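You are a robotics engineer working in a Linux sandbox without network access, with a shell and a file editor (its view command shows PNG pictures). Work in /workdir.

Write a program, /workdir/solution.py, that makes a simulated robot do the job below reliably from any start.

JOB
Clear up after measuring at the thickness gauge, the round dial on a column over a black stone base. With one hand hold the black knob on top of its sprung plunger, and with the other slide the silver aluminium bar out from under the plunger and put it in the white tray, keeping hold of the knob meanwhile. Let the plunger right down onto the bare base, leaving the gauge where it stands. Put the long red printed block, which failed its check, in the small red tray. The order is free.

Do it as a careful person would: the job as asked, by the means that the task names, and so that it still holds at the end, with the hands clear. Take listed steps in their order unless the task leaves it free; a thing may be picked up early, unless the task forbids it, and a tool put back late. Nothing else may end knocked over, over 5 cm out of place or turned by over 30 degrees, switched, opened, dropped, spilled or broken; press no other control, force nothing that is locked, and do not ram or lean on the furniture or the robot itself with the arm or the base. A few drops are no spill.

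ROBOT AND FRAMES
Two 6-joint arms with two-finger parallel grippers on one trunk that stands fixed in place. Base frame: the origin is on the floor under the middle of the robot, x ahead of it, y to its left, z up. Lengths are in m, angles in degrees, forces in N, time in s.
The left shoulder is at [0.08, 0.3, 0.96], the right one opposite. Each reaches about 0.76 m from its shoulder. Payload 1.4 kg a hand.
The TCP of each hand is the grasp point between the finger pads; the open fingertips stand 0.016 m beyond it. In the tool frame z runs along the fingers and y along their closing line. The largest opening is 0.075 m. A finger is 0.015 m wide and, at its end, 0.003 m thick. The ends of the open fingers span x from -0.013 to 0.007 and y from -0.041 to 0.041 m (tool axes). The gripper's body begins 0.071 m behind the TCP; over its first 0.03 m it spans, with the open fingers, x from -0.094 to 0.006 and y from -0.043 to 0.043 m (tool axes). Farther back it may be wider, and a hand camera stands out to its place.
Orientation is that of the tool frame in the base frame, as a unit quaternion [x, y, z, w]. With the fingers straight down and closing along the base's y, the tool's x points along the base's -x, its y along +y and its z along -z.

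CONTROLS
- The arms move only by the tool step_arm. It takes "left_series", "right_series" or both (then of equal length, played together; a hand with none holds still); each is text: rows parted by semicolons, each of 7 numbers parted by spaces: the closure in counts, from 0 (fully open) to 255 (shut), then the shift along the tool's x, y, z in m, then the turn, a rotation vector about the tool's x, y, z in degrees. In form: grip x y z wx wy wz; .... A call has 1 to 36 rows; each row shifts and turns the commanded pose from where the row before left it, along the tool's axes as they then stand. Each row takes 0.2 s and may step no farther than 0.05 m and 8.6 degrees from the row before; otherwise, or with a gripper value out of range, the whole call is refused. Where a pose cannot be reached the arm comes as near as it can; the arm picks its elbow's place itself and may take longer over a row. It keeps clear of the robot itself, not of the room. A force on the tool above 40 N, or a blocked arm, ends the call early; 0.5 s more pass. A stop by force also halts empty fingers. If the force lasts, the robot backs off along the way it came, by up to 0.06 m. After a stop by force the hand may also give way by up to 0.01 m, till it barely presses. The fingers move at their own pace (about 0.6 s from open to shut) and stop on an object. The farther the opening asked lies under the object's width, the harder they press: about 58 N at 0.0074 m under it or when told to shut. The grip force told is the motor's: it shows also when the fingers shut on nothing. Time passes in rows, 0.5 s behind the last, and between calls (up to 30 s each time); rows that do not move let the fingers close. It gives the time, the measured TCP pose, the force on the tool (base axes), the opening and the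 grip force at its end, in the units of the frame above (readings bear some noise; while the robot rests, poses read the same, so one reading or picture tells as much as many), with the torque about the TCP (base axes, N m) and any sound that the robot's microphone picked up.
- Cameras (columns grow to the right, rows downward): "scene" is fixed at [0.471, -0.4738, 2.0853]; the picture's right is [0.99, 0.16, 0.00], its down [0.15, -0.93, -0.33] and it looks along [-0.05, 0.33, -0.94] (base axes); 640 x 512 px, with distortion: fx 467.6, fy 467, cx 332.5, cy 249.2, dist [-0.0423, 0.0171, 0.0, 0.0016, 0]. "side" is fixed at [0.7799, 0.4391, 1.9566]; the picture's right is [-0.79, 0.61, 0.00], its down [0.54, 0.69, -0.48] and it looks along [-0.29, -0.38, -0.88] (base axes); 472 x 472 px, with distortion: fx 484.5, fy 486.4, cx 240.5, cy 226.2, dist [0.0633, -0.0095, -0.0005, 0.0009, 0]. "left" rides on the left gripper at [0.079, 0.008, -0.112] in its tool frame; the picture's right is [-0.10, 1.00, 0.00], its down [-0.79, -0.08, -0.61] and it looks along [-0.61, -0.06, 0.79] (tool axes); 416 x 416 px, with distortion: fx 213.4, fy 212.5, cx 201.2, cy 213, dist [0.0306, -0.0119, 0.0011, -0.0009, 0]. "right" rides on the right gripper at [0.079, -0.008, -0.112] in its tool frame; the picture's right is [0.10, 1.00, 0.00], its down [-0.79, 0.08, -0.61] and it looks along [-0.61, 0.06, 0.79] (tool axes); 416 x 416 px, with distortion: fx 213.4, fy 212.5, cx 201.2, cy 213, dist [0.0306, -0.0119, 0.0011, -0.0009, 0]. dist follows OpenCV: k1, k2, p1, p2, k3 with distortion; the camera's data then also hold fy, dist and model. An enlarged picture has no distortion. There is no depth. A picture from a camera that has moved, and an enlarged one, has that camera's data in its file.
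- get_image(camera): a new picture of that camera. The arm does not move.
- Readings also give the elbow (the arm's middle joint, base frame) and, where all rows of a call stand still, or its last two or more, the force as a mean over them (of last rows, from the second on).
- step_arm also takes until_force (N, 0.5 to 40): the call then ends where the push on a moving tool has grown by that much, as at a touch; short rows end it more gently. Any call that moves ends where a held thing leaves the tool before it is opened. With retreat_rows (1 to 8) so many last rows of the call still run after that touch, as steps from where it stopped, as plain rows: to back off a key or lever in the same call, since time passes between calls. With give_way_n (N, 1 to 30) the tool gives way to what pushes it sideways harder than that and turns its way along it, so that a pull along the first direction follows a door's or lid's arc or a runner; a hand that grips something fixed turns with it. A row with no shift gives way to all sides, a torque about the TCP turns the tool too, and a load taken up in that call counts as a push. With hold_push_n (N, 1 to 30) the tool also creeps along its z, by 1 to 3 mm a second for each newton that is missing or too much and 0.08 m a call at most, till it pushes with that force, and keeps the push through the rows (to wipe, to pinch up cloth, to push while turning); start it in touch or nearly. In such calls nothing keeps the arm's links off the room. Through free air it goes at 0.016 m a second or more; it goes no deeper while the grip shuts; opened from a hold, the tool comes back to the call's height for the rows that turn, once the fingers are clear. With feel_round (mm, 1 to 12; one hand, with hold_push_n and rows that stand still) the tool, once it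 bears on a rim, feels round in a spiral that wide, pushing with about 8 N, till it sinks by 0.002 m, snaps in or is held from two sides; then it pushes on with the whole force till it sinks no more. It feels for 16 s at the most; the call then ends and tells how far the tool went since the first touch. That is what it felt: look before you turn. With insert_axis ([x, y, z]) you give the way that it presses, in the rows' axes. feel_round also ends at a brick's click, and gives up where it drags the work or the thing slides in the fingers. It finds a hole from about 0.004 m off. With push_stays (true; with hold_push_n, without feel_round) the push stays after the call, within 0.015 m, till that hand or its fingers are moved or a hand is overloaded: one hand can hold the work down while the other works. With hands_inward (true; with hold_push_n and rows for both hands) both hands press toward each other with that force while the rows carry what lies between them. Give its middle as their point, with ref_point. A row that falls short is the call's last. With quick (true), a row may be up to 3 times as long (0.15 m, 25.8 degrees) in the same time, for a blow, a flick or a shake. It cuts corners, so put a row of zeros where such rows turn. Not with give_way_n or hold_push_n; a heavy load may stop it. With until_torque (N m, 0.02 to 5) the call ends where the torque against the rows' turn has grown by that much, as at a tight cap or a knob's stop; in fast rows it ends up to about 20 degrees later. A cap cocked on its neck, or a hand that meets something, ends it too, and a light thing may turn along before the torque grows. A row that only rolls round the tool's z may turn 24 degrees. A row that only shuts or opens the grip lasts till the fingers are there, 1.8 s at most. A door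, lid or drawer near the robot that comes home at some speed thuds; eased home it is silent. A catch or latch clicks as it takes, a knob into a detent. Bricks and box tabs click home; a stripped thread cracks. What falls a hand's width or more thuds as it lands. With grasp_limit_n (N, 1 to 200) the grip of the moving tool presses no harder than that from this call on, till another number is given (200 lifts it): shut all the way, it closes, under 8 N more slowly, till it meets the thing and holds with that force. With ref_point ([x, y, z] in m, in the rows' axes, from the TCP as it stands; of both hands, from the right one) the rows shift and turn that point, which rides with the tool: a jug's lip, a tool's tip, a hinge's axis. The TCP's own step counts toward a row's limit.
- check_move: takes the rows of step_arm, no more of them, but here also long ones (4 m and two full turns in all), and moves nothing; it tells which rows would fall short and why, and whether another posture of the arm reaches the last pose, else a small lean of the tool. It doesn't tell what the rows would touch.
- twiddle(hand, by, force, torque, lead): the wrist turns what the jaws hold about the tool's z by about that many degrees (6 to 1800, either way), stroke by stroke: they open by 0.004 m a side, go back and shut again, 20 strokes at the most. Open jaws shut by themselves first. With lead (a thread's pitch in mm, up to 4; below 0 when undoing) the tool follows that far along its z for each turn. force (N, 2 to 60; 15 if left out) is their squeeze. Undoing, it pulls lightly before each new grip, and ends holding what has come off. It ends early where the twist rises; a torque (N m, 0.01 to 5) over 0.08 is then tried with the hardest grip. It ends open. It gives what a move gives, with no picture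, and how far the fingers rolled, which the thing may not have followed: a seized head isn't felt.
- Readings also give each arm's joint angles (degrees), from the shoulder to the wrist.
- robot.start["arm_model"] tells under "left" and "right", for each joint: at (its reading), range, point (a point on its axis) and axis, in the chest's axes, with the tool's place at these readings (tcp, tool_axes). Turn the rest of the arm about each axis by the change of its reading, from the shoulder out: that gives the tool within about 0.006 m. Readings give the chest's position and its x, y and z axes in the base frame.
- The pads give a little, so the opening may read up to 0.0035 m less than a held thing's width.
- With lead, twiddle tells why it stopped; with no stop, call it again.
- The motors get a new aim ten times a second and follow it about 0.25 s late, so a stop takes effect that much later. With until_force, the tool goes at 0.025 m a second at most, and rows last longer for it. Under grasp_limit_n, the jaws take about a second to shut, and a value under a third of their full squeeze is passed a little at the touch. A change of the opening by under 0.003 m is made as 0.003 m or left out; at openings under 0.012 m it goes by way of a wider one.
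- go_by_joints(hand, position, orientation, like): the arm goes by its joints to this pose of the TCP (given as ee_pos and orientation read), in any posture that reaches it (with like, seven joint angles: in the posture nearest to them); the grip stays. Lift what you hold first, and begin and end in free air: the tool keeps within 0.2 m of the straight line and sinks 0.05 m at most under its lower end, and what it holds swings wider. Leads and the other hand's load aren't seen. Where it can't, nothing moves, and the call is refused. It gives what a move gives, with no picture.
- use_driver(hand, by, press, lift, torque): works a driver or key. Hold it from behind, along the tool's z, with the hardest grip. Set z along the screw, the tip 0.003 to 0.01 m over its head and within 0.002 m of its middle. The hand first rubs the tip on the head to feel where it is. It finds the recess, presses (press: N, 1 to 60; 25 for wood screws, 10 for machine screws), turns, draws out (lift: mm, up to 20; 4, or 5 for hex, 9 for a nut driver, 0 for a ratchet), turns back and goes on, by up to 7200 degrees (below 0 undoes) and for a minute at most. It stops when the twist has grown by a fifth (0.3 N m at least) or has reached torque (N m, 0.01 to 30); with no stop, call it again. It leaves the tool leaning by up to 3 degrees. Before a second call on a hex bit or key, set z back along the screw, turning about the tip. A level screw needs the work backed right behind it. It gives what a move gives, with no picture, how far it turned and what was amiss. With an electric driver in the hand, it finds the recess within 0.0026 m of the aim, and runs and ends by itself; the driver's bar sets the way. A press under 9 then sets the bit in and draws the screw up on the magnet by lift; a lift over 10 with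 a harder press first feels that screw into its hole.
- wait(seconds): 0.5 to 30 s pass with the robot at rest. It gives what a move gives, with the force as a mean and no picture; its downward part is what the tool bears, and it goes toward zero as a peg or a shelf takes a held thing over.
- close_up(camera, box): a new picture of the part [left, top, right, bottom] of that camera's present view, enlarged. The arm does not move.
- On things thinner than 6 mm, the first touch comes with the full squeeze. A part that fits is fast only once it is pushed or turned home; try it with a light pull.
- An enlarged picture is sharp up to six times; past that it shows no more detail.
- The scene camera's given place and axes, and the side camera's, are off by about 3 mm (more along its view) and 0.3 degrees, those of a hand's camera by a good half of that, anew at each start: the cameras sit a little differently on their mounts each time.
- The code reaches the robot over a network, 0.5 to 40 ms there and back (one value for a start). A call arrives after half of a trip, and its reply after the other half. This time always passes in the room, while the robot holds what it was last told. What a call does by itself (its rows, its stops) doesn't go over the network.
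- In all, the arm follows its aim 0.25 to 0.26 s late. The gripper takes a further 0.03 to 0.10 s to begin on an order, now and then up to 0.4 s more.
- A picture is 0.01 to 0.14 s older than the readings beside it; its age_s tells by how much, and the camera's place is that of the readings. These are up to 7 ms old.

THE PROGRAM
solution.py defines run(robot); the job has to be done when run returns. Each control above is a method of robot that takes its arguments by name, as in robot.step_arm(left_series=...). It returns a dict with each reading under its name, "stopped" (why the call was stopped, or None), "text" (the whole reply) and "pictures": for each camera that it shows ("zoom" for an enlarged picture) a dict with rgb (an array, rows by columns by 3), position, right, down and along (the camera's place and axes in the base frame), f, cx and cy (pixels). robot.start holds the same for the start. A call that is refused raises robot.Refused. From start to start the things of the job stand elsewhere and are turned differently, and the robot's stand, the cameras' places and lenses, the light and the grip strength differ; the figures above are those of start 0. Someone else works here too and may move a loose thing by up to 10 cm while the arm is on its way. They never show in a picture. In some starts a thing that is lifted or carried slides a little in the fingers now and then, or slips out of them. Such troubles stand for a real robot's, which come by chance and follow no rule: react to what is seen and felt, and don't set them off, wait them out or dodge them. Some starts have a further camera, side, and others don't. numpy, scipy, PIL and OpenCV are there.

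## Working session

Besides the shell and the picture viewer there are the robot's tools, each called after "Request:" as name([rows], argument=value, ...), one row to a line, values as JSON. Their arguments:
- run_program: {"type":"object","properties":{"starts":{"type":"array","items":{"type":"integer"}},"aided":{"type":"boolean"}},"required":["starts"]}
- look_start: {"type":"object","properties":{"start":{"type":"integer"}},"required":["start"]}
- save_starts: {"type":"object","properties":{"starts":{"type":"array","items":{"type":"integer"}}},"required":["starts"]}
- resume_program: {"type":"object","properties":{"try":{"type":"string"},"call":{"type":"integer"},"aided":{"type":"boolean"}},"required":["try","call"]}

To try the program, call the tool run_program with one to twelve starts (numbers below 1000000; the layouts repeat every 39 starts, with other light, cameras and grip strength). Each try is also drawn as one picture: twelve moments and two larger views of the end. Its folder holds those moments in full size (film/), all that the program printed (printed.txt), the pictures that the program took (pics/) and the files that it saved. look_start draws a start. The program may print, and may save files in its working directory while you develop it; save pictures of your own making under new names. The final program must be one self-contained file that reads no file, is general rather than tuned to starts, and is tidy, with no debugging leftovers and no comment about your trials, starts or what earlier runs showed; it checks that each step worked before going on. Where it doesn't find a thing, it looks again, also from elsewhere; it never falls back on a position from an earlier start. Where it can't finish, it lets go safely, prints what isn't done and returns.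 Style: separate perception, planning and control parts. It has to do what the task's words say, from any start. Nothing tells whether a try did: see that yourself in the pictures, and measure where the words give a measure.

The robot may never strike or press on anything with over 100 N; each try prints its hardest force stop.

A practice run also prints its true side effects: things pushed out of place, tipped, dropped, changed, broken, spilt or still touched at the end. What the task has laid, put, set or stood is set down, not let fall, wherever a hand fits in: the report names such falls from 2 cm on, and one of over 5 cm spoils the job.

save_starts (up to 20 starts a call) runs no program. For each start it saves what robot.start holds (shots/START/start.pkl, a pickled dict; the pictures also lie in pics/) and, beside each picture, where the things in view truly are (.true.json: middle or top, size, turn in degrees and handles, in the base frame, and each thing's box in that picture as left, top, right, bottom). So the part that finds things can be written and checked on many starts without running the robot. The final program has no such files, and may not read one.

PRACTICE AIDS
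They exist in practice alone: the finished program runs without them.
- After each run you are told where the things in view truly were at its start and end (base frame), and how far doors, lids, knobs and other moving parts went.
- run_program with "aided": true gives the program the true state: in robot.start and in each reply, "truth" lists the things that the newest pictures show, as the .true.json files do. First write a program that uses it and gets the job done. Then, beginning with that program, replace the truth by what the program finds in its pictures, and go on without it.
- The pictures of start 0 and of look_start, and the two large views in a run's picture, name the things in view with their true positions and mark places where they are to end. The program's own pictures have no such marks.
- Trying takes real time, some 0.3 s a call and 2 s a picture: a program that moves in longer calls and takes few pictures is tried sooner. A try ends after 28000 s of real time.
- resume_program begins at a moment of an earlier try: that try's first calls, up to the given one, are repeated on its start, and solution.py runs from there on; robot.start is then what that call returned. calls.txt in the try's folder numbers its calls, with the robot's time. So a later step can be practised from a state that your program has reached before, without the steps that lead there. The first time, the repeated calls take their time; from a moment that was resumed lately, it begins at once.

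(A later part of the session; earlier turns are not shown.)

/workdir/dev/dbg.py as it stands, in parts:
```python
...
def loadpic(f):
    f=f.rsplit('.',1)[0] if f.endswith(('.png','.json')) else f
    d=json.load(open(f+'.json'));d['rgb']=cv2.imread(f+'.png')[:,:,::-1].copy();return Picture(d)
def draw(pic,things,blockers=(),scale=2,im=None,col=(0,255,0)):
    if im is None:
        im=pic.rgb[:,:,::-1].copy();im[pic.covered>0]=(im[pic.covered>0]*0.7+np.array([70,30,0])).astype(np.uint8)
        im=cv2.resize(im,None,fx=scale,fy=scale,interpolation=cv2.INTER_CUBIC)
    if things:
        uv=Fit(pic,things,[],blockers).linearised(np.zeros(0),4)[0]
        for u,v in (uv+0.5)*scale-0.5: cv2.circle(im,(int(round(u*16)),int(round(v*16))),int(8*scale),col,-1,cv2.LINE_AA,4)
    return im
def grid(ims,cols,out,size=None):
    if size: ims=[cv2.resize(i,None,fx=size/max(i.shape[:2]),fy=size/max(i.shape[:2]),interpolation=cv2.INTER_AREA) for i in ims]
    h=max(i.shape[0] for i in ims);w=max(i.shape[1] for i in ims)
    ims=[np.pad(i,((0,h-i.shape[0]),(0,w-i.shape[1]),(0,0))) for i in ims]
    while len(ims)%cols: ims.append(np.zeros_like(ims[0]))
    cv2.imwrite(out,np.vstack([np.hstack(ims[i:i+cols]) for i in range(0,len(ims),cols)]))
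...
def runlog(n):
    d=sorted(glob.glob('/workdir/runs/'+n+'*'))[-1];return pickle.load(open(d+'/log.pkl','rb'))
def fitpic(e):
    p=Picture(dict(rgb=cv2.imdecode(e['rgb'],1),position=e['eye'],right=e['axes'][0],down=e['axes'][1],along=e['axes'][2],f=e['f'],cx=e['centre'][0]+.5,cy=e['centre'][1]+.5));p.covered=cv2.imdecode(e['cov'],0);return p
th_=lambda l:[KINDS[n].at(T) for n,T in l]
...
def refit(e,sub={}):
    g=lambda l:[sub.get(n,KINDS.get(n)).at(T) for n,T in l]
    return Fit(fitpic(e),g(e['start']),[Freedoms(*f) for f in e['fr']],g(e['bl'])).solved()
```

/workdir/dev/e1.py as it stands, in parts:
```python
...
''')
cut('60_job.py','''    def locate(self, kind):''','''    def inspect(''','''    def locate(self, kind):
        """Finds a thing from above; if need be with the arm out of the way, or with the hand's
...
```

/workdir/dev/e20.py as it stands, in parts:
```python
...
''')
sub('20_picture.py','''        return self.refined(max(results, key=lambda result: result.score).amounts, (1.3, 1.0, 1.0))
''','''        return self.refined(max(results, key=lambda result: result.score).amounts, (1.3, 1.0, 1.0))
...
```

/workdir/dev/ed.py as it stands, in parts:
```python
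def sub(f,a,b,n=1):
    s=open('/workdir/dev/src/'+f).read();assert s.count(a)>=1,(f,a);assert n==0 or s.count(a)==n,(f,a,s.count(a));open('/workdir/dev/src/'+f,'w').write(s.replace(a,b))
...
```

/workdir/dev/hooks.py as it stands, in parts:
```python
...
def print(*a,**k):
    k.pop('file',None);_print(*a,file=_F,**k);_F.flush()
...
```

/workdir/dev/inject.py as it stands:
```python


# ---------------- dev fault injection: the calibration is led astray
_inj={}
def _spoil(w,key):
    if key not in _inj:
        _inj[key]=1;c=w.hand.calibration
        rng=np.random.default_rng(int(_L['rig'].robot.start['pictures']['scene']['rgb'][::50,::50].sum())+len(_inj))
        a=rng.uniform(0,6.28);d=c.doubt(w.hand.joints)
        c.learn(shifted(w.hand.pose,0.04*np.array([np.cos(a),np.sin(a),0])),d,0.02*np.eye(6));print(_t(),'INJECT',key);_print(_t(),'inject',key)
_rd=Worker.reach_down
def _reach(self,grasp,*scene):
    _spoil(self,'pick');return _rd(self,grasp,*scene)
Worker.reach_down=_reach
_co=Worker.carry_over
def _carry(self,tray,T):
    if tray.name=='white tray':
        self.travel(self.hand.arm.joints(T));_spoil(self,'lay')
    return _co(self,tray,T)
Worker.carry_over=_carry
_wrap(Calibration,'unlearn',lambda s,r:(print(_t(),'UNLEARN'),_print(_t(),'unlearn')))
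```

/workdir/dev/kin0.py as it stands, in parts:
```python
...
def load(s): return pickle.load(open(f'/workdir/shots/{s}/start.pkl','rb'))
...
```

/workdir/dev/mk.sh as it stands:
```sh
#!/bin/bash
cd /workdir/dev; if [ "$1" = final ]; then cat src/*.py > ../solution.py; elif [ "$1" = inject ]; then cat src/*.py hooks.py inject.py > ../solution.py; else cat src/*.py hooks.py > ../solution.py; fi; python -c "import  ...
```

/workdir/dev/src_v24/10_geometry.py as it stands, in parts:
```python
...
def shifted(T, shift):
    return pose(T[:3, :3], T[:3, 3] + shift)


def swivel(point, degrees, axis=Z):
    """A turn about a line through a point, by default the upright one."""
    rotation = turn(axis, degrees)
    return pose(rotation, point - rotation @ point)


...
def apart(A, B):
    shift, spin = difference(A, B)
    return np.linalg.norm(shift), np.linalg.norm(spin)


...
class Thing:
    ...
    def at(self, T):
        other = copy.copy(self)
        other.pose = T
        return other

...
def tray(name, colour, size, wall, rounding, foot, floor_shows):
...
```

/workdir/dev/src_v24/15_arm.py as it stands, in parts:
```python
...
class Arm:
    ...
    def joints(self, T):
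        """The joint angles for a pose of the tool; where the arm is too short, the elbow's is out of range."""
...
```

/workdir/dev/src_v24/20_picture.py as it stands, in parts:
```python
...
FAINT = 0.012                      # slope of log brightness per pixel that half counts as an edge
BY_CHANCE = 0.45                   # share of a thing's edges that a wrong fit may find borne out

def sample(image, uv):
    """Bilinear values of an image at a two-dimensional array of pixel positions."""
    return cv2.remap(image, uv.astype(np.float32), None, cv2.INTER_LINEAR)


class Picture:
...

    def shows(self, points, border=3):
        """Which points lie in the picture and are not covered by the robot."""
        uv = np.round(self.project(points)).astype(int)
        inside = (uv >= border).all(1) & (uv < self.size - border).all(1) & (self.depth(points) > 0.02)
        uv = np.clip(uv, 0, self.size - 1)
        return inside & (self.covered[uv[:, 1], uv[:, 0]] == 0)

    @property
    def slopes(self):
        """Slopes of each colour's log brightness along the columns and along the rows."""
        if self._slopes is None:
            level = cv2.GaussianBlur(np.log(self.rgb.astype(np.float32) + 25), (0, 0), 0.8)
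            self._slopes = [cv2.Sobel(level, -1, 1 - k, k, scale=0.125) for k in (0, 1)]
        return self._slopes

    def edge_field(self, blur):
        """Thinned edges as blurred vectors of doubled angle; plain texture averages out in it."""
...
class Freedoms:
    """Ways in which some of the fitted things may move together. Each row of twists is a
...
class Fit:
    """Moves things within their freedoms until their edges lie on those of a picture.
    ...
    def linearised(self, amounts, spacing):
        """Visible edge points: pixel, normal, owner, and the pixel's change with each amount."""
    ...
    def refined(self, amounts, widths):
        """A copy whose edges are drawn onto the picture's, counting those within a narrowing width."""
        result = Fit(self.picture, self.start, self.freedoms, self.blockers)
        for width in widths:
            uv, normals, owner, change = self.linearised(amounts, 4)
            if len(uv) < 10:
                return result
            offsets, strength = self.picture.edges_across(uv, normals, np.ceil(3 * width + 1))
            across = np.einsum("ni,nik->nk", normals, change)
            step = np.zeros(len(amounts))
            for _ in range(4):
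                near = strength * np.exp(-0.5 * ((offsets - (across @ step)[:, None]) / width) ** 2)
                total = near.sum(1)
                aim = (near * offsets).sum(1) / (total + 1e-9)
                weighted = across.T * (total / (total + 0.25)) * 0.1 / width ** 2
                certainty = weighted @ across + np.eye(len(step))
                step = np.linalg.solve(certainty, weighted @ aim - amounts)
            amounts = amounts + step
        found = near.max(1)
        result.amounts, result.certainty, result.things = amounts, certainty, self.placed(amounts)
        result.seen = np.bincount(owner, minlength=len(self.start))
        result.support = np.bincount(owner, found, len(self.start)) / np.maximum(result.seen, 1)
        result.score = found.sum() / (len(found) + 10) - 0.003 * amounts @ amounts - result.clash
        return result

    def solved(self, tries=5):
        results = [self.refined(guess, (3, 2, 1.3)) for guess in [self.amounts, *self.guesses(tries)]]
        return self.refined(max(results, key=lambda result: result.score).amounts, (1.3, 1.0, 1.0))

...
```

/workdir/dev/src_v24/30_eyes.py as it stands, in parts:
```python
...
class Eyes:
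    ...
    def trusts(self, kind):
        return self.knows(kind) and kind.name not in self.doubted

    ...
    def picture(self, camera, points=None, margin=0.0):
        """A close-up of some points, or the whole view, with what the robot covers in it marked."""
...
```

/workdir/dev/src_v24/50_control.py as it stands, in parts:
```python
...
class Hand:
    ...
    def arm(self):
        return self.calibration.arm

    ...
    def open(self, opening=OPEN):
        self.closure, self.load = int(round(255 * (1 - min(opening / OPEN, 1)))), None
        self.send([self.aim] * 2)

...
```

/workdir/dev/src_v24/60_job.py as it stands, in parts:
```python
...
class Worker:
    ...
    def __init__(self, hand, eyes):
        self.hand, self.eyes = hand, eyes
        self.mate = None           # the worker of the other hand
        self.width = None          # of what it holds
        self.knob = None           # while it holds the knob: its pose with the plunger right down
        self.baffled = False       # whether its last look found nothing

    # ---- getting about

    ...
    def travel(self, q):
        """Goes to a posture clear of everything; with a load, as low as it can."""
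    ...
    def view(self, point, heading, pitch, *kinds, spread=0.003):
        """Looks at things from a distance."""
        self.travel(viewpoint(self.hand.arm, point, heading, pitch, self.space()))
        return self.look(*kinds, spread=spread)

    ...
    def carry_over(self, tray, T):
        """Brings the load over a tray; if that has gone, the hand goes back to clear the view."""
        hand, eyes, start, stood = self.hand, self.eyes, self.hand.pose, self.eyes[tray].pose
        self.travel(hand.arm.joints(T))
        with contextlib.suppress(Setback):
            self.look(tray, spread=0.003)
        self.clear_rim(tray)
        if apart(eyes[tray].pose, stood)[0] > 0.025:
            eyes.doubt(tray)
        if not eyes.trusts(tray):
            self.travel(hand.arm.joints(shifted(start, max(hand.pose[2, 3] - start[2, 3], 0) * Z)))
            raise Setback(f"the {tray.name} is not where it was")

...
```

View /tmp/a.png

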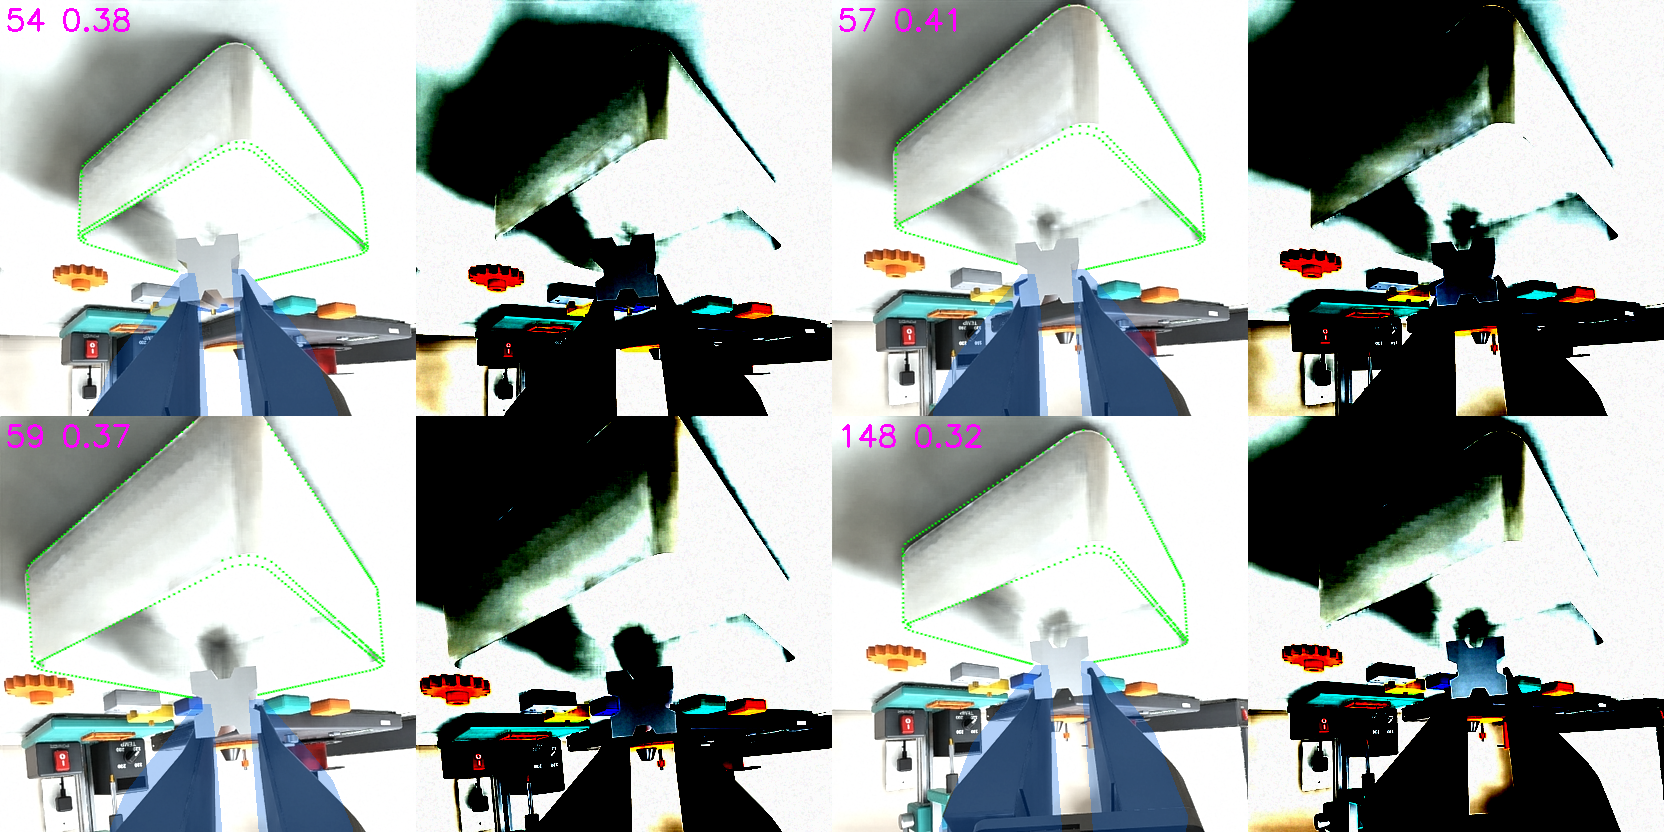

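```bash
cd /workdir/dev; export OMP_NUM_THREADS=1; sed -n 75,193p src/40_paths.py; grep -n '"white"\|"silver"\|"grey"' src/*.py; cat > m16.py <<'E'
from dbg import *
import sys
def washed(p,fit):
    w=cv2.erode((cv2.blur(p.rgb.min(2),(3,3))>=250).astype(np.uint8),np.ones((3,3),np.uint8))
    uv,_,owner,_=fit.linearised(fit.amounts,4);c,r=uv[owner==0].round().astype(int).T
    return w[r,c].mean() if len(c) else 0
out=[]
for d in sorted(glob.glob('/workdir/runs/0[4-7]*/log.pkl')):
    try: L=pickle.load(open(d,'rb'))
    except Exception: continue
    for k,e in enumerate(L['fits']):
        if e['end'][0][0] not in('white tray','bar') or 'cam' not in e: continue
        try: p=fitpic(e)
        except Exception: continue
        if (p.rgb.min(2)>=250).mean()<0.05: out.append((d,k,e['cam'],e['end'][0][0],e['support'][0],0));continue
        out.append((d,k,e['cam'],e['end'][0][0],e['support'][0],washed(p,Fit(p,th_(e['end']),[],th_(e['bl'])))))
pickle.dump(out,open('/tmp/m16.pkl','wb'))
R=collections.defaultdict(list)
for d,k,c,n,s,w in out:
    if w>0.1: R[d.split('/')[3],c,n].append('%.2f/%.2f'%(s,w))
print(len(out))
for k,v in R.items(): print(*k,len(v),*v[:6])
E
PYTHONPATH=.:$PYTHONPATH timeout 550 python m16.py
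```

```text
def find_path(arm, start, goal, hand, space, margin):
    """Corner points of a free path in joint space, or None."""
    allowed = passable(arm, (start, goal), hand, space, margin)

    def free(a, b):
        count = int(np.abs((b - a) * (1, 1, 1, 0.6, 0.5, 0.3)).max() / 1.5) + 2
        shares = np.linspace(0, 1, count + 1)[1:-1]
        return all(allowed(a + (b - a) * share) for share in shares[np.argsort(np.abs(shares - 0.5))])

    def length(*corners):
        return sum(np.linalg.norm((b - a) * (1, 1, 1, 0.5, 0.4, 0.25)) for a, b in zip(corners, corners[1:]))

    if free(start, goal):
        return [start, goal]
    random = np.random.default_rng(0)
    vias = [REST]
    for _ in range(400):
        share = np.clip(random.uniform(-0.3, 1.3), 0, 1)
        scatter = random.standard_normal(6) * (15, 20, 20, 20, 15, 15) * random.random()
        vias.append(np.clip(start + (goal - start) * share + scatter, JOINT_LOW + 4, JOINT_HIGH - 4))
    first, last = [], []
    for via in sorted(filter(allowed, vias), key=lambda via: length(start, via, goal))[:120]:
        onward, back = free(via, goal), free(start, via)
        if onward and back:
            return [start, via, goal]
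        first += [via] * back
        last += [via] * onward
    for a, b in sorted(itertools.product(first, last), key=lambda pair: length(start, *pair, goal))[:80]:
        if free(a, b):
            return [start, a, b, goal]
    return None


def any_path(arm, start, goal, hand, space):
    """A free path, if need be a narrow one or one on which the arm is first drawn back; or None."""
    for stops in ((start, goal), (start, at_rest(start[0]), at_rest(goal[0]), goal)):
        legs = [find_path(arm, a, b, hand, space, 0.03) or find_path(arm, a, b, hand, space, 0.012)
                for a, b in zip(stops, stops[1:])]
        if all(legs):
            return [start] + [q for leg in legs for q in leg[1:]]
    return None


def low_path(arm, start, goal, hand, space, margin=0.012):
    """A path on which the TCP goes straight, arching no higher than it has to, or None."""
    allowed = passable(arm, (start, goal), hand, space, margin)
    a, b = arm.tool(start)[:3, 3], arm.tool(goal)[:3, 3]
    shares = np.linspace(0, 1, int(np.abs(goal - start).max() / 2) + 8)[1:-1]
    for arch in (0, 0.01, 0.02, 0.035, 0.06):
        path = [arm.joints(pose(arm.tool(start + (goal - start) * share)[:3, :3],
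                                a + (b - a) * share + arch * np.sin(np.pi * share) ** 0.6 * Z)) for share in shares]
        if all(map(allowed, path)):
            return [start, *path, goal]
    return None


def level_path(arm, start, goal, hand, space):
    """A path on which the tool keeps its slant: aside, in toward the shoulder, round, and likewise
    out again; or None. As a load may sag, it does not pass low over things; if it has to, it keeps
    as far in as the robot's body allows."""
    def leg(q, other, reach, allowed):
        for swing in np.sign(q[0] - other[0]) * np.arange(0, 21, 4):
            aside = q + (swing, -2, 0, 2, 0, 0)
            T = arm.tool(aside)
            out = (T[:3, 3] - arm.root) * (1, 1, 0)
            inward = straight_path(arm, aside, shifted(T, min(reach / np.linalg.norm(out) - 1, 0) * out + 0.03 * Z), 24)
            path = inward and [*np.linspace(q, aside, 12, endpoint=False), *inward]
            if path and all(map(allowed, path)):
                return path
        return None

    inmost_first = np.linspace(LEAST_REACH, 0.42, 10)
    for room, reaches in ((space.raised(0.04), inmost_first[::-1]), (space, inmost_first)):
        allowed = passable(arm, (start, goal), hand, room, 0.025)
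        for reach in reaches:
            first, last = leg(start, goal, reach, allowed), leg(goal, start, reach, allowed)
            if first and last and all(map(allowed, np.linspace(first[-1], last[-1], 40))):
                return first + last[::-1]
    return None


def straight_path(arm, start, goal, steps=8):
    """A path on which the tool goes straight to a pose, or None."""
    first = arm.tool(start)
    path = [arm.joints(between(first, goal, share)) for share in np.linspace(0, 1, steps + 1)[1:]]
    return [start, *path] if min(map(joint_room, path)) > min(0, joint_room(start) - 1) else None


def way_out(arm, start, hand, space):
    """A short path that leads from among the things, upward if nothing is in the way."""
    T = arm.tool(start)
    back = np.cross(Z, T[:3, 1])

    def room(path):
        return sum(min(space.clearance(arm, q, hand), 0.015) for q in path)

    shifts = (0.035 * Z, 0.035 * Z + 0.012 * back, -0.05 * T[:3, 2], 0.05 * back + 0.005 * Z)
    paths = [straight_path(arm, start, shifted(T, shift)) for shift in shifts]
    swings = ((0, -4, 0, 0, 0, 0), (-5, -1, 0, 0, 0, 0), (5, -1, 0, 0, 0, 0), (0, -11, 17, -6, 0, 0))
    paths += [list(np.linspace(start, start + swing, 9)) for swing in swings]
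    return max(filter(None, paths), key=room)


def eased(arm, path, pace):
    """Postures along a path, at most pace (m) apart at the tool, starting and ending softly."""
    fine = np.vstack([np.linspace(a, b, int(np.abs(b - a).max() / 3) + 1, endpoint=False)
                      for a, b in zip(path, path[1:])] + [path[-1]])
    poses = [arm.tool(q) for q in fine]
    spans = np.array(list(itertools.starmap(apart, zip(poses, poses[1:])))) / (pace, 170 * pace)
    spans = np.maximum(spans.max(1), np.abs(np.diff(fine, axis=0)).max(1) / (250 * pace))
    effort = np.concatenate([[0], np.cumsum(spans + 1e-6)])
    for count in itertools.count(1):
        speed = np.minimum(np.minimum(np.arange(count) + 1, count - np.arange(count)) / 3, 1)
        if speed.sum() >= effort[-1]:
            marks = np.cumsum(speed) / speed.sum() * effort[-1]
            return np.array([np.interp(marks, effort, angles) for angles in fine.T]).T


505
075_start897 scene white tray 2 0.27/0.15 0.51/0.14
075_start897 left white tray 23 0.38/0.35 0.39/0.33 0.41/0.37 0.39/0.40 0.37/0.44 0.35/0.45
```

```bash
cd /workdir/dev; export OMP_NUM_THREADS=1; sed -n 318,381p src/10_geometry.py; df -h /workdir | tail -1; ls -d ../runs/*/log.pkl | wc -l; cat > m17.py <<'E'
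from dbg import *
rows=[]
for d in sorted(glob.glob('/workdir/runs/0[4-7]*_start[89][0-9][0-9]')):
    fs=sorted(glob.glob(d+'/pics/*_zoom.png'))[-14:]
    if not fs: continue
    v=[(cv2.imread(f).min(2)>=250).mean() for f in fs]
    rows.append((round(float(np.sort(v)[-3:][0]),2),os.path.basename(d)))
print(len(rows),sorted(rows)[::-1][:14])
E
PYTHONPATH=.:$PYTHONPATH python m17.py
```

```text
    ring = np.array([(a, rounding - b), (a, b - rounding), (a - rounding, b), (rounding - a, b)])
    ring = np.vstack([ring, -ring])
    for start, (dx, dy) in zip(ring, np.roll(ring, -1, 0) - ring):
        frame = standing(*start, np.degrees(np.arctan2(dy, dx)), 0)
        solids.append(Box((0, np.hypot(dx, dy)), (0, wall), upright, False, frame))
    outlines = [Fillet(a, b, rounding, height - wall / 2, wall / 2), Fillet(a, b, rounding, foot, foot),
                Flanks(a, b, rounding, *upright)]
    if floor_shows:
        outlines.append(Fillet(a - wall, b - wall, rounding - wall, TRAY_FLOOR, 0))
    walls = [along_outline(a - wall / 2, b - wall / 2, rounding - wall / 2, z, 0.008)[:, :3]
             for z in (height / 2, height - wall / 2)]
    return Thing(name, colour, size, solids, outlines, np.vstack(walls))


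def block(length, width, height):
    solid = Box((-length / 2, length / 2), (-width / 2, width / 2), (0, height))
    return Thing("block", "red", (length, width, height), [solid])


def slotted_bar(length, width):
    """A square bar with a tapering slot along each side."""
    end, half = length / 2, width / 2
    side = half * np.array([(0, -1, 1), (0, -0.355, 1), (0, -0.2, 0.7), (0, 0.2, 0.7), (0, 0.355, 1)])
    profile = np.vstack([side @ turn(X, 90 * k) for k in range(4)]) + half * Z
    outlines = [Wire(np.vstack([profile, profile[:1]]) + x * X) for x in (-end, end)]
    outlines += [Wire([point - end * X, point + end * X]) for k, point in enumerate(profile) if k % 5 not in (2, 3)]
    return Thing("bar", "pale", (length, width, width), [Box((-end, end), (-half, half), (0, width), False)], outlines)


# The gauge's x points from the dial's face to the column. Its plunger is a thing of its
# own, with the origin under the foot.
STONE = 0.04                       # height of the gauge's base
PLUNGER_X = -0.033
KNOB_HEIGHT = 0.2045               # of the knob's middle over the plunger's foot
KNOB_WIDTH = 0.022
GAUGE = Thing("gauge", "black", (0.16, 0.11, 0.23), [
    Box((-0.08, 0.08), (-0.055, 0.055), (0, STONE)),
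    Cylinder((0.056, 0, 0.135), 0.009, 0.19),                             # column
    Box((-0.021, 0.07), (-0.013, 0.013), (0.152, 0.1715)),                # arm
    Box((0.014, 0.046), (-0.011, 0.011), (0.17, 0.184), False),           # power switch
    Cylinder((-0.034, 0, 0.16), 0.0382, 0.026, turn(Y, 90)),              # dial
    Box((-0.0478, -0.047), (-0.0265, 0.0265), (0.16, 0.182)),             # display
    Box((-0.053, -0.047), (-0.009, 0.009), (0.137, 0.149), False)])       # zero button
PLUNGER = Thing("plunger", "black", (KNOB_WIDTH, KNOB_WIDTH, 0.214), [
    Cylinder((0, 0, 0.0015), 0.004, 0.003),
    Cylinder((0, 0, 0.1), 0.0023, 0.192),
    Cylinder((0, 0, KNOB_HEIGHT), 0.0109, 0.018)])
BAR = slotted_bar(0.12, 0.02)
BLOCK, BLOCK_ON_SIDE = block(0.07, 0.04, 0.025), block(0.07, 0.025, 0.04)
TRAY_WALL, TRAY_FLOOR = 0.0023, 0.003
WHITE_TRAY = tray("white tray", "pale", (0.13, 0.11, 0.0396), 0.0018, 0.0098, 0.0023, False)
RED_TRAY = tray("red tray", "red", (0.08, 0.056, 0.026), TRAY_WALL, 0.0057, 0.0022, True)


def stances(kind):
    """The shapes that a thing has as it lies on one or another of its faces."""
    return [BLOCK, BLOCK_ON_SIDE] if kind.name == BLOCK.name else [kind]


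def brim(thing):
    """The height of a thing; of the gauge, that of its base."""
    return min(thing.size[2], STONE)


/dev/vda        252G  7.5G   74G  10% /
148
80 [(0.61, '074_start897'), (0.26, '075_start897'), (0.04, '074_start890'), (0.03, '067_start879'), (0.03, '067_start870'), (0.03, '066_start858'), (0.03, '058_start837'), (0.02, '073_start886'), (0.02, '073_start885'), (0.02, '067_start876'), (0.02, '067_start874'), (0.02, '059_start846'), (0.02, '059_start842'), (0.02, '058_start840')]
```

```bash
cd /workdir/dev; export OMP_NUM_THREADS=1; PYTHONPATH=.:$PYTHONPATH python - <<'E'
from ed import *
sub('20_picture.py','''BY_CHANCE = 0.45 ''','''WASHED_OUT = 0.25                  # how much the edge of a pale thing counts where a picture is pure white
BY_CHANCE = 0.45 ''')
sub('20_picture.py','''    @property
    def slopes(self):''','''    def is_white(self, uv):
        """Which of these pixels lie amid pure white."""
        around = uv[:, None] + np.array(list(itertools.product((-1.5, 0, 1.5), repeat=2)))
        return sample(self.rgb, around).min((1, 2)) > 246

    @property
    def slopes(self):''')
sub('20_picture.py','''        found = near.max(1)
''','''        found, pale = near.max(1), np.array([thing.colour == "pale" for thing in self.start])
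        counts = np.where(pale[owner] & self.picture.is_white(uv), WASHED_OUT, 1)
''')
sub('20_picture.py','''        result.support = np.bincount(owner, found, len(self.start)) / np.maximum(result.seen, 1)
''','''        result.support = np.bincount(owner, found, len(pale)) / np.maximum(np.bincount(owner, counts, len(pale)), 1)
''')
E
cat > m18.py <<'E'
from dbg import *
L=runlog('075_start897');rng=np.random.default_rng(0)
ks=[k for k,e in enumerate(L['fits']) if e['cam']=='left' and e['end'][0][0]=='white tray']
print('true',' '.join('%.2f>%.2f'%(L['fits'][k]['support'][0],refit(L['fits'][k]).support[0]) for k in ks))
res=[];ims=[]
for k in ks:
    e=L['fits'][k];p=fitpic(e);t=th_(e['end'])[0]
    for j in range(8):
        a=rng.uniform(0,6.283);d=rng.uniform(0.02,0.1)
        g=t.at(shifted(swivel(t.middle,rng.uniform(-10,10))@t.pose,d*np.array([np.cos(a),np.sin(a),0])))
        fr=[Freedoms(*f) for f in e['fr']];fr[0].pivot=g.middle
        F=Fit(p,[g],fr,th_(e['bl'])).solved();off=apart(F.things[0].pose,t.pose)
        if F.seen[0]>=30 and (off[0]>0.008 or off[1]>6):
            res.append(F.support[0])
            if F.support[0]>0.38: ims.append(cv2.putText(draw(p,F.things,th_(e['bl']),scale=1),'%d %.2f %.0fmm'%(k,F.support[0],1e3*off[0]),(5,30),0,1,(255,0,255),2))
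print(len(res),np.sort(res)[::-1][:15].round(2))
if ims: grid(ims[:12],6,'/tmp/a.png',260)
E
PYTHONPATH=.:$PYTHONPATH python m18.py
```

```text
true 0.38>0.52 0.39>0.52 0.41>0.57 0.39>0.55 0.37>0.55 0.35>0.53 0.30>0.47 0.37>0.56 0.25>0.47 0.38>0.54 0.42>0.59 0.24>0.48 0.35>0.52 0.37>0.56 0.32>0.49 0.39>0.56 0.30>0.46 0.36>0.52 0.34>0.50 0.39>0.55 0.35>0.50 0.31>0.46 0.32>0.49
170 [0.48 0.46 0.46 0.45 0.45 0.45 0.44 0.43 0.42 0.42 0.42 0.42 0.42 0.42 0.42]
```

View /tmp/a.png

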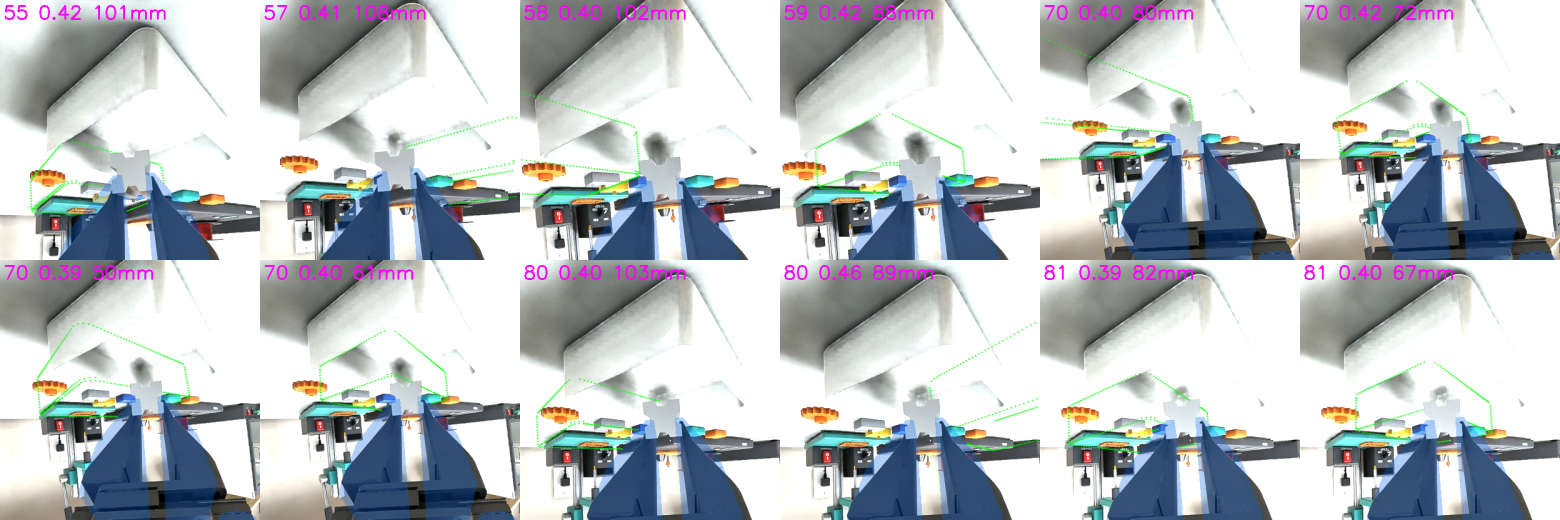

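```bash
cd /workdir/dev; export OMP_NUM_THREADS=1; cat > m19.py <<'E'
import dbg
from dbg import *
L=runlog('075_start897');ks=[k for k,e in enumerate(L['fits']) if e['cam']=='left' and e['end'][0][0]=='white tray']
for w in (0.25,0.4):
  dbg.WASHED_OUT=w;ims=[]
  print(w,'true',np.sort([refit(L['fits'][k]).support[0] for k in ks]).round(2))
  for n in (189,208,216,219,225,227,247,249):
    q=loadpic(f'/workdir/runs/074_start897/pics/{n}_zoom.png');r=[]
    for k in ks[::3]:
        e=L['fits'][k];p0=fitpic(e);p=copy.deepcopy(q);p.eye,p.axes=p0.eye,p0.axes
        H=np.array([[p.f/p0.f,0,p.centre[0]-p.f/p0.f*p0.centre[0]],[0,p.f/p0.f,p.centre[1]-p.f/p0.f*p0.centre[1]]]);p.covered=cv2.warpAffine(p0.covered,H,(416,416),flags=0,borderMode=cv2.BORDER_REPLICATE)
        F=Fit(p,th_(e['start']),[Freedoms(*f) for f in e['fr']],th_(e['bl'])).solved();r.append((F.support[0],F))
    print('  ',n,np.round([x[0] for x in r],2));s,F=max(r,key=lambda x:x[0]);ims.append(cv2.putText(draw(F.picture,F.things,F.blockers,scale=1),'%d %.2f'%(n,s),(5,30),0,1,(255,0,255),2))
grid(ims,4,'/tmp/a.png',300)
E
PYTHONPATH=.:$PYTHONPATH python m19.py
```

```text
0.25 true [0.46 0.46 0.47 0.47 0.48 0.49 0.49 0.5  0.5  0.52 0.52 0.52 0.52 0.53 0.54 0.55 0.55 0.55 0.56 0.56 0.56 0.57 0.59]
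   189 [0.5  0.3  0.29 0.52 0.34 0.3  0.26 0.29]
   208 [0.52 0.35 0.29 0.49 0.37 0.49 0.49 0.47]
   216 [0.39 0.34 0.33 0.52 0.46 0.52 0.52 0.52]
   219 [0.41 0.33 0.34 0.53 0.47 0.53 0.53 0.53]
   225 [0.09 0.02 0.12 0.22 0.02 0.1  0.2  0.11]
   227 [0.07 0.01 0.12 0.11 0.03 0.11 0.11 0.1 ]
   247 [0.11 0.07 0.26 0.09 0.04 0.1  0.26 0.07]
   249 [0.11 0.09 0.28 0.11 0.03 0.15 0.18 0.09]
0.4 true [0.4  0.4  0.41 0.42 0.42 0.45 0.45 0.46 0.46 0.48 0.48 0.48 0.48 0.48 0.5  0.5  0.5  0.51 0.51 0.51 0.52 0.53 0.55]
   189 [0.46 0.27 0.28 0.48 0.31 0.28 0.25 0.27]
   208 [0.48 0.33 0.28 0.46 0.34 0.46 0.46 0.43]
   216 [0.36 0.29 0.31 0.48 0.41 0.48 0.48 0.48]
   219 [0.38 0.29 0.32 0.49 0.42 0.49 0.49 0.49]
   225 [0.07 0.02 0.1  0.19 0.01 0.09 0.16 0.09]
   227 [0.06 0.01 0.11 0.1  0.02 0.1  0.09 0.08]
   247 [0.09 0.06 0.23 0.07 0.03 0.08 0.22 0.06]
   249 [0.1  0.07 0.24 0.09 0.03 0.13 0.16 0.07]
```

View /tmp/a.png

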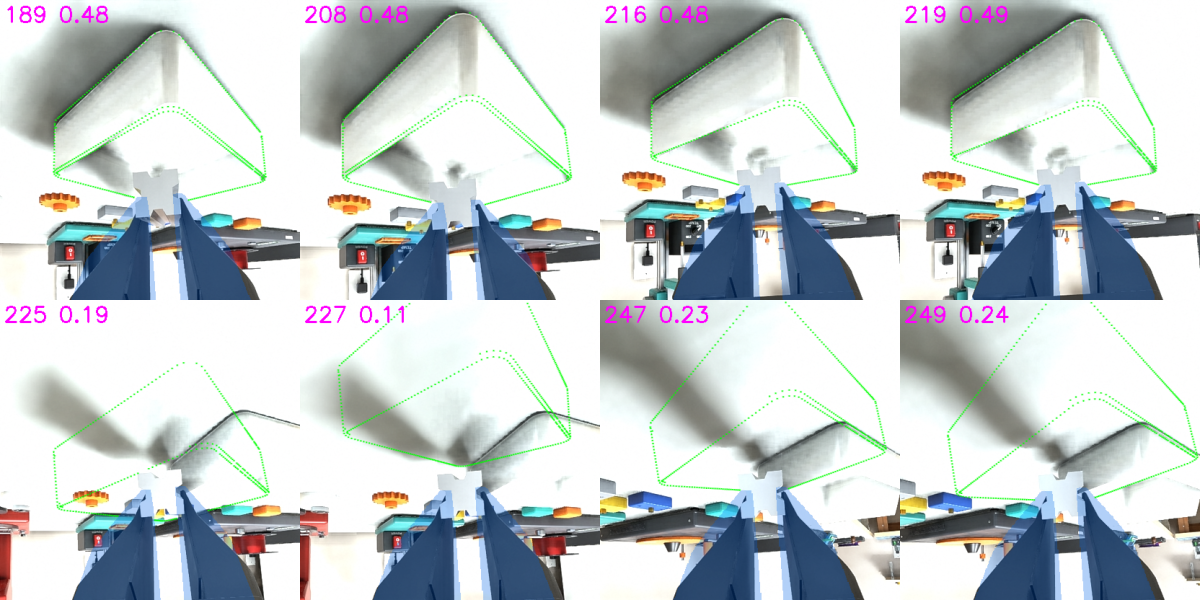

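```bash
cd /workdir/dev; export OMP_NUM_THREADS=1; PYTHONPATH=.:$PYTHONPATH python - <<'E'
from ed import *
sub('60_job.py','''        self.baffled = False       # whether its last look found nothing
''','''        self.baffled = False       # whether its last look found nothing
        self.missed = set()        # names of the trays that it has failed to find under its load
''')
sub('60_job.py','''        """Brings the load over a tray; if that has gone, the hand goes back to clear the view."""
''','''        """Brings the load over a tray; if that has gone, the hand goes back to clear the view.
        A tray that is missed again may have been pushed by the load."""
''')
sub('60_job.py','''        if not eyes.trusts(tray):
            self.travel(hand.arm.joints(shifted(start,''','''        if not eyes.trusts(tray):
            (eyes.handled if tray.name in self.missed else self.missed).add(tray.name)
            self.travel(hand.arm.joints(shifted(start,''')
E
./mk.sh
```

```text
3018 ../solution.py
```

Request:
run_program(starts=[897], aided=true)

```text
start 897: the program ran to its end; ended at 236 s after 190 calls; force stops 0; side effects: none; picture: runs/076_start897/film.png
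truly, at the start (base frame, m): thickness gauge lifting knob middle [0.497, -0.02, 1.087], slid to 0.0195 (shut 0.0, open 0.04); profile offcut middle [0.502, -0.01, 0.91], turned -90.0 degrees; flake tray middle [0.555, 0.307, 0.88], turned 165.0 degrees; rough printed block middle [0.493, -0.326, 0.872], turned -7.0 degrees; red parts tray middle [0.586, -0.488, 0.873], turned 111.0 degrees; thickness gauge middle [0.53, -0.02, 0.975], turned -90.0 degrees; thickness gauge zero button middle [0.48, -0.02, 1.003], slid to -0.0 (shut 0.0, open 0.003); assembly bench prints drawer middle [0.646, -0.47, 0.745], slid to 0.0 (shut 0.0, open 0.33); thickness gauge power switch middle [0.56, -0.02, 1.037], turned to -12.0 degrees (shut -12.0, open 12.0); assembly bench fittings drawer middle [0.646, 0.08, 0.745], slid to 0.0 (shut 0.0, open 0.33); printed gear middle [0.76, 0.27, 0.869], turned -90.0 degrees; printed knob middle [0.75, -0.17, 0.871], turned -90.0 degrees; ribbon roll middle [0.78, -0.34, 0.881], turned -90.0 degrees; ribbon roll middle [0.78, -0.25, 0.881], turned -90.0 degrees; printed housing middle [0.78, 0.36, 0.869], turned -90.0 degrees; battery cell middle [0.765, -0.46, 0.869], turned -90.0 degrees
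truly, at the end (base frame, m): thickness gauge lifting knob middle [0.497, -0.02, 1.067], slid to -0.0 (shut 0.0, open 0.04); profile offcut middle [0.555, 0.305, 0.874], turned 42.0 degrees; flake tray middle [0.555, 0.307, 0.88], turned 165.0 degrees; rough printed block middle [0.586, -0.484, 0.876], turned -158.0 degrees; red parts tray middle [0.588, -0.481, 0.873], turned 113.0 degrees; assembly bench prints drawer middle [0.646, -0.47, 0.745], slid to 0.0 (shut 0.0, open 0.33)
truly, parts that move: thickness gauge lifting knob slides from 0 (shut) to 40 (open) mm: 19.5 at the start, -0 to 32.3 on the way, -0 at the end; thickness gauge zero button slides from 0 (shut) to 3 (open) mm: -0 at the start, -0 to -0 on the way, -0 at the end; assembly bench prints drawer slides from 0 (shut) to 330 (open) mm: 0 at the start, 0 to 0 on the way, 0 at the end; thickness gauge power switch turns from -12 (shut) to 12 (open) degrees: -12 at the start, -12 to -12 on the way, -12 at the end; assembly bench fittings drawer slides from 0 (shut) to 330 (open) mm: 0 at the start, 0 to 0 on the way, 0 at the end; cell tester cradle spring contact slides from 0 (shut) to 5 (open) mm: -0 at the start, -0 to -0 on the way, -0 at the end; second printed roller bearing slides from 0 (shut) to 6 (open) mm: 0 at the start, 0 to 0 on the way, 0 at the end; first printed roller bearing slides from 0 (shut) to 6 (open) mm: 0 at the start, 0 to 0 on the way, 0 at the end
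```

```bash
cd /workdir/dev; sed -n '/^ *[0-9.]* lay l/,$p' ../runs/076_start897/log.txt | cut -c1-150 | head -50; diff -r src src_v24 | grep -c '^[<>]'
```

```text
 176.0 lay l white tray
 176.0 carry_over l white tray
 184.2    load 0.56/55 0.67/54 [ 0.   0.4 -1.8] 2.9
 184.2   look#54 l white tray 1 [0.53] [393] corr [-5.  -8.5 -1.8] [-1.9 -0.5 -0.6] own [0.8 0.8 0. ]
 184.2 clear_rim l white tray
 184.2 align l white tray
 188.0    creep l 3 len 15 off [3.1 1.1 0.9] F [1.1, -0.2, 1.7]
 188.0    load 0.50/54 0.67/51 [ 0.3  0.1 -1. ] 3.0
 188.0   look#55 l white tray 1 [0.49] [474] corr [0.1 0.4 0.1] [-0.3  0.1 -0. ] own [ 0.  -0.1 -0. ]
 189.8    creep l 1 len 1 off [2.6] F [5.6, -1.8, 0.0]
 190.7    settle l 1 [ 0.6 -0.9  2.4] -> [-0.4 -1.   1.6] 0.7
 190.7    load 0.71/52 0.71/51 [-0.2 -0.1  0.1] 0.3
 190.7   look#56 l white tray 1 [0.56] [433] corr [ 0.6  2.2 -1.2] [-0.   0.4  0.1] own [-0.4 -0.5 -0.1]
 192.5    settle l 1 [-1.2 -3.3  2.8] -> [-1.6 -1.1  1.5] 0.9
 192.5    load 0.70/51 0.66/53 [ 0.   0.1 -0.1] 0.1
 192.5   look#57 l white tray 1 [0.58] [433] corr [ 0.   0.1 -0.3] [-0.1  0.2 -0. ] own [-0.1 -0.1 -0.1]
 192.5 descend l 
 194.2    creep l 1 len 8 off [0.8] F [6.7, -2.2, -0.3]
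 195.1    creep l 1 len 6 off [1.] F [-1.1, 1.6, 0.2]
 196.1    creep l 1 len 8 off [2.1] F [-1.0, 0.3, 1.1]
 197.0    creep l 1 len 8 off [1.] F [-3.1, 3.0, 0.9]
 197.9    creep l 1 len 6 off [0.3] F [0.3, -0.1, 1.6]
 198.8    creep l 1 len 6 off [1.5] F [-0.5, 0.7, 0.5]
 199.8    creep l 1 len 4 off [1.2] F [1.5, -0.9, 0.7]
 199.8 let_go l 
 200.9    open l ['25.0'] 25.2 0.0
 200.9 rise_from l white tray
 202.8    creep l 2 len 12 off [1.9 2.3] F [0.7, -0.3, -2.4]
 202.8 depart l 
 204.3   look#58 l white tray 1 [0.68] [381] corr [-0.5  0.1  0.9] [0.8 0.2 0.1] own [-0.4  1.1 -0.1]
 204.3   round#59 0.021 True 0.75/297 [0.546 0.295 0.873] tilt 1
 204.3 park l 
 218.0 lower_plunger r 
 218.0 move_plunger r 
 226.3    settle r 3 [ 0.4 -0.2 -5.7] -> [ 0.   0.  -4.3] 2.2
 226.3    creep r 9 len 38 off [0.2 0.3 0.4 0.1 0.4 0.4 0.3 0.1 0. ] F [-1.8, 1.0, 4.6]
 226.3 leave_knob r 
 227.7    open r [] 74.5 0.1
 227.7 depart r 
 230.0   look#60 r gauge,plunger 2 [0.7  0.71] [260  74] corr [ 0.8 -0.2  0.3] [ 0.1 -0.  -0.2] own [ 0.1 -0.4 -0.   0.3]
 230.0 stand_down l 
 230.0 stand_down r 
 230.0 park l 
 231.2 park r 
real 855 s, cpu 63
16
```

```bash
cd /workdir/dev; cat mk.sh; ls; diff -r src src_v24 | head -80
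```

```text
#!/bin/bash
cd /workdir/dev; if [ "$1" = final ]; then cat src/*.py > ../solution.py; elif [ "$1" = inject ]; then cat src/*.py hooks.py inject.py > ../solution.py; else cat src/*.py hooks.py > ../solution.py; fi; python -c "import ast;ast.parse(open('/workdir/solution.py').read())"; wc -l ../solution.py
a3.py
a4.py
base.py
blind.py
cal1.py
cal2.py
cal3.py
cal4.py
d1.py
d2.py
dbg.py
e1.py
e2.py
e20.py
e21.py
e3.py
e4.py
e5.py
e6.py
e7.py
e8.py
ed.py
edge.py
em.py
f1.py
f2.py
f3.py
f4.py
final_v17.py
final_v18.py
final_v20.py
final_v21.py
final_v22.py
final_v23.py
final_v24.py
fl.py
fl2.py
fv.py
g1.py
gb.py
herr.pkl
hooks.py
hp.py
ih.py
ih2.py
inject.py
inject_droop.py
inject_drop.py
inject_low.py
inject_moved.py
inject_short.py
kin0.py
lay.py
m1.py
m10.py
m11.py
m12.py
m13.py
m14.py
m15.py
m16.py
m17.py
m18.py
m19.py
m2.py
m3.py
m4.py
m5.py
m6.py
m7.py
m8.py
m9.py
mk.sh
mont.py
o1
o2
only_block.py
p1.py
p2.py
p3.py
q1.py
q10.py
q11.py
q12.py
q13.py
q14.py
q15.py
q16.py
q2.py
q3.py
q4.py
q5.py
q6.py
q7.py
q8.py
q9.py
r1.py
r2.py
resume.py
show.py
src
src_v10
src_v11
src_v12
src_v13
src_v14
src_v15
src_v16
src_v17
src_v18
src_v19
src_v20
src_v21
src_v22
src_v23
src_v24
t1.py
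tri.py
v1.py
v2.py
v3.py
v4.py
v5.py
v6.py
v7.py
x1.py
x2.py
x_crowd.py
x_drag.py
x_push.py
zm.py
diff -r src/20_picture.py src_v24/20_picture.py
6d5
< WASHED_OUT = 0.25                  # how much the edge of a pale thing counts where a picture is pure white
50,54d48
<     def is_white(self, uv):
<         """Which of these pixels lie amid pure white."""
<         around = uv[:, None] + np.array(list(itertools.product((-1.5, 0, 1.5), repeat=2)))
<         return sample(self.rgb, around).min((1, 2)) > 246
< 
215,216c209
<         found, pale = near.max(1), np.array([thing.colour == "pale" for thing in self.start])
<         counts = np.where(pale[owner] & self.picture.is_white(uv), WASHED_OUT, 1)
---
>         found = near.max(1)
219c212
<         result.support = np.bincount(owner, found, len(pale)) / np.maximum(np.bincount(owner, counts, len(pale)), 1)
---
>         result.support = np.bincount(owner, found, len(self.start)) / np.maximum(result.seen, 1)
diff -r src/60_job.py src_v24/60_job.py
17d16
<         self.missed = set()        # names of the trays that it has failed to find under its load
254,255c253
<         """Brings the load over a tray; if that has gone, the hand goes back to clear the view.
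<         A tray that is missed again may have been pushed by the load."""
---
>         """Brings the load over a tray; if that has gone, the hand goes back to clear the view."""
264d261
<             (eyes.handled if tray.name in self.missed else self.missed).add(tray.name)
```

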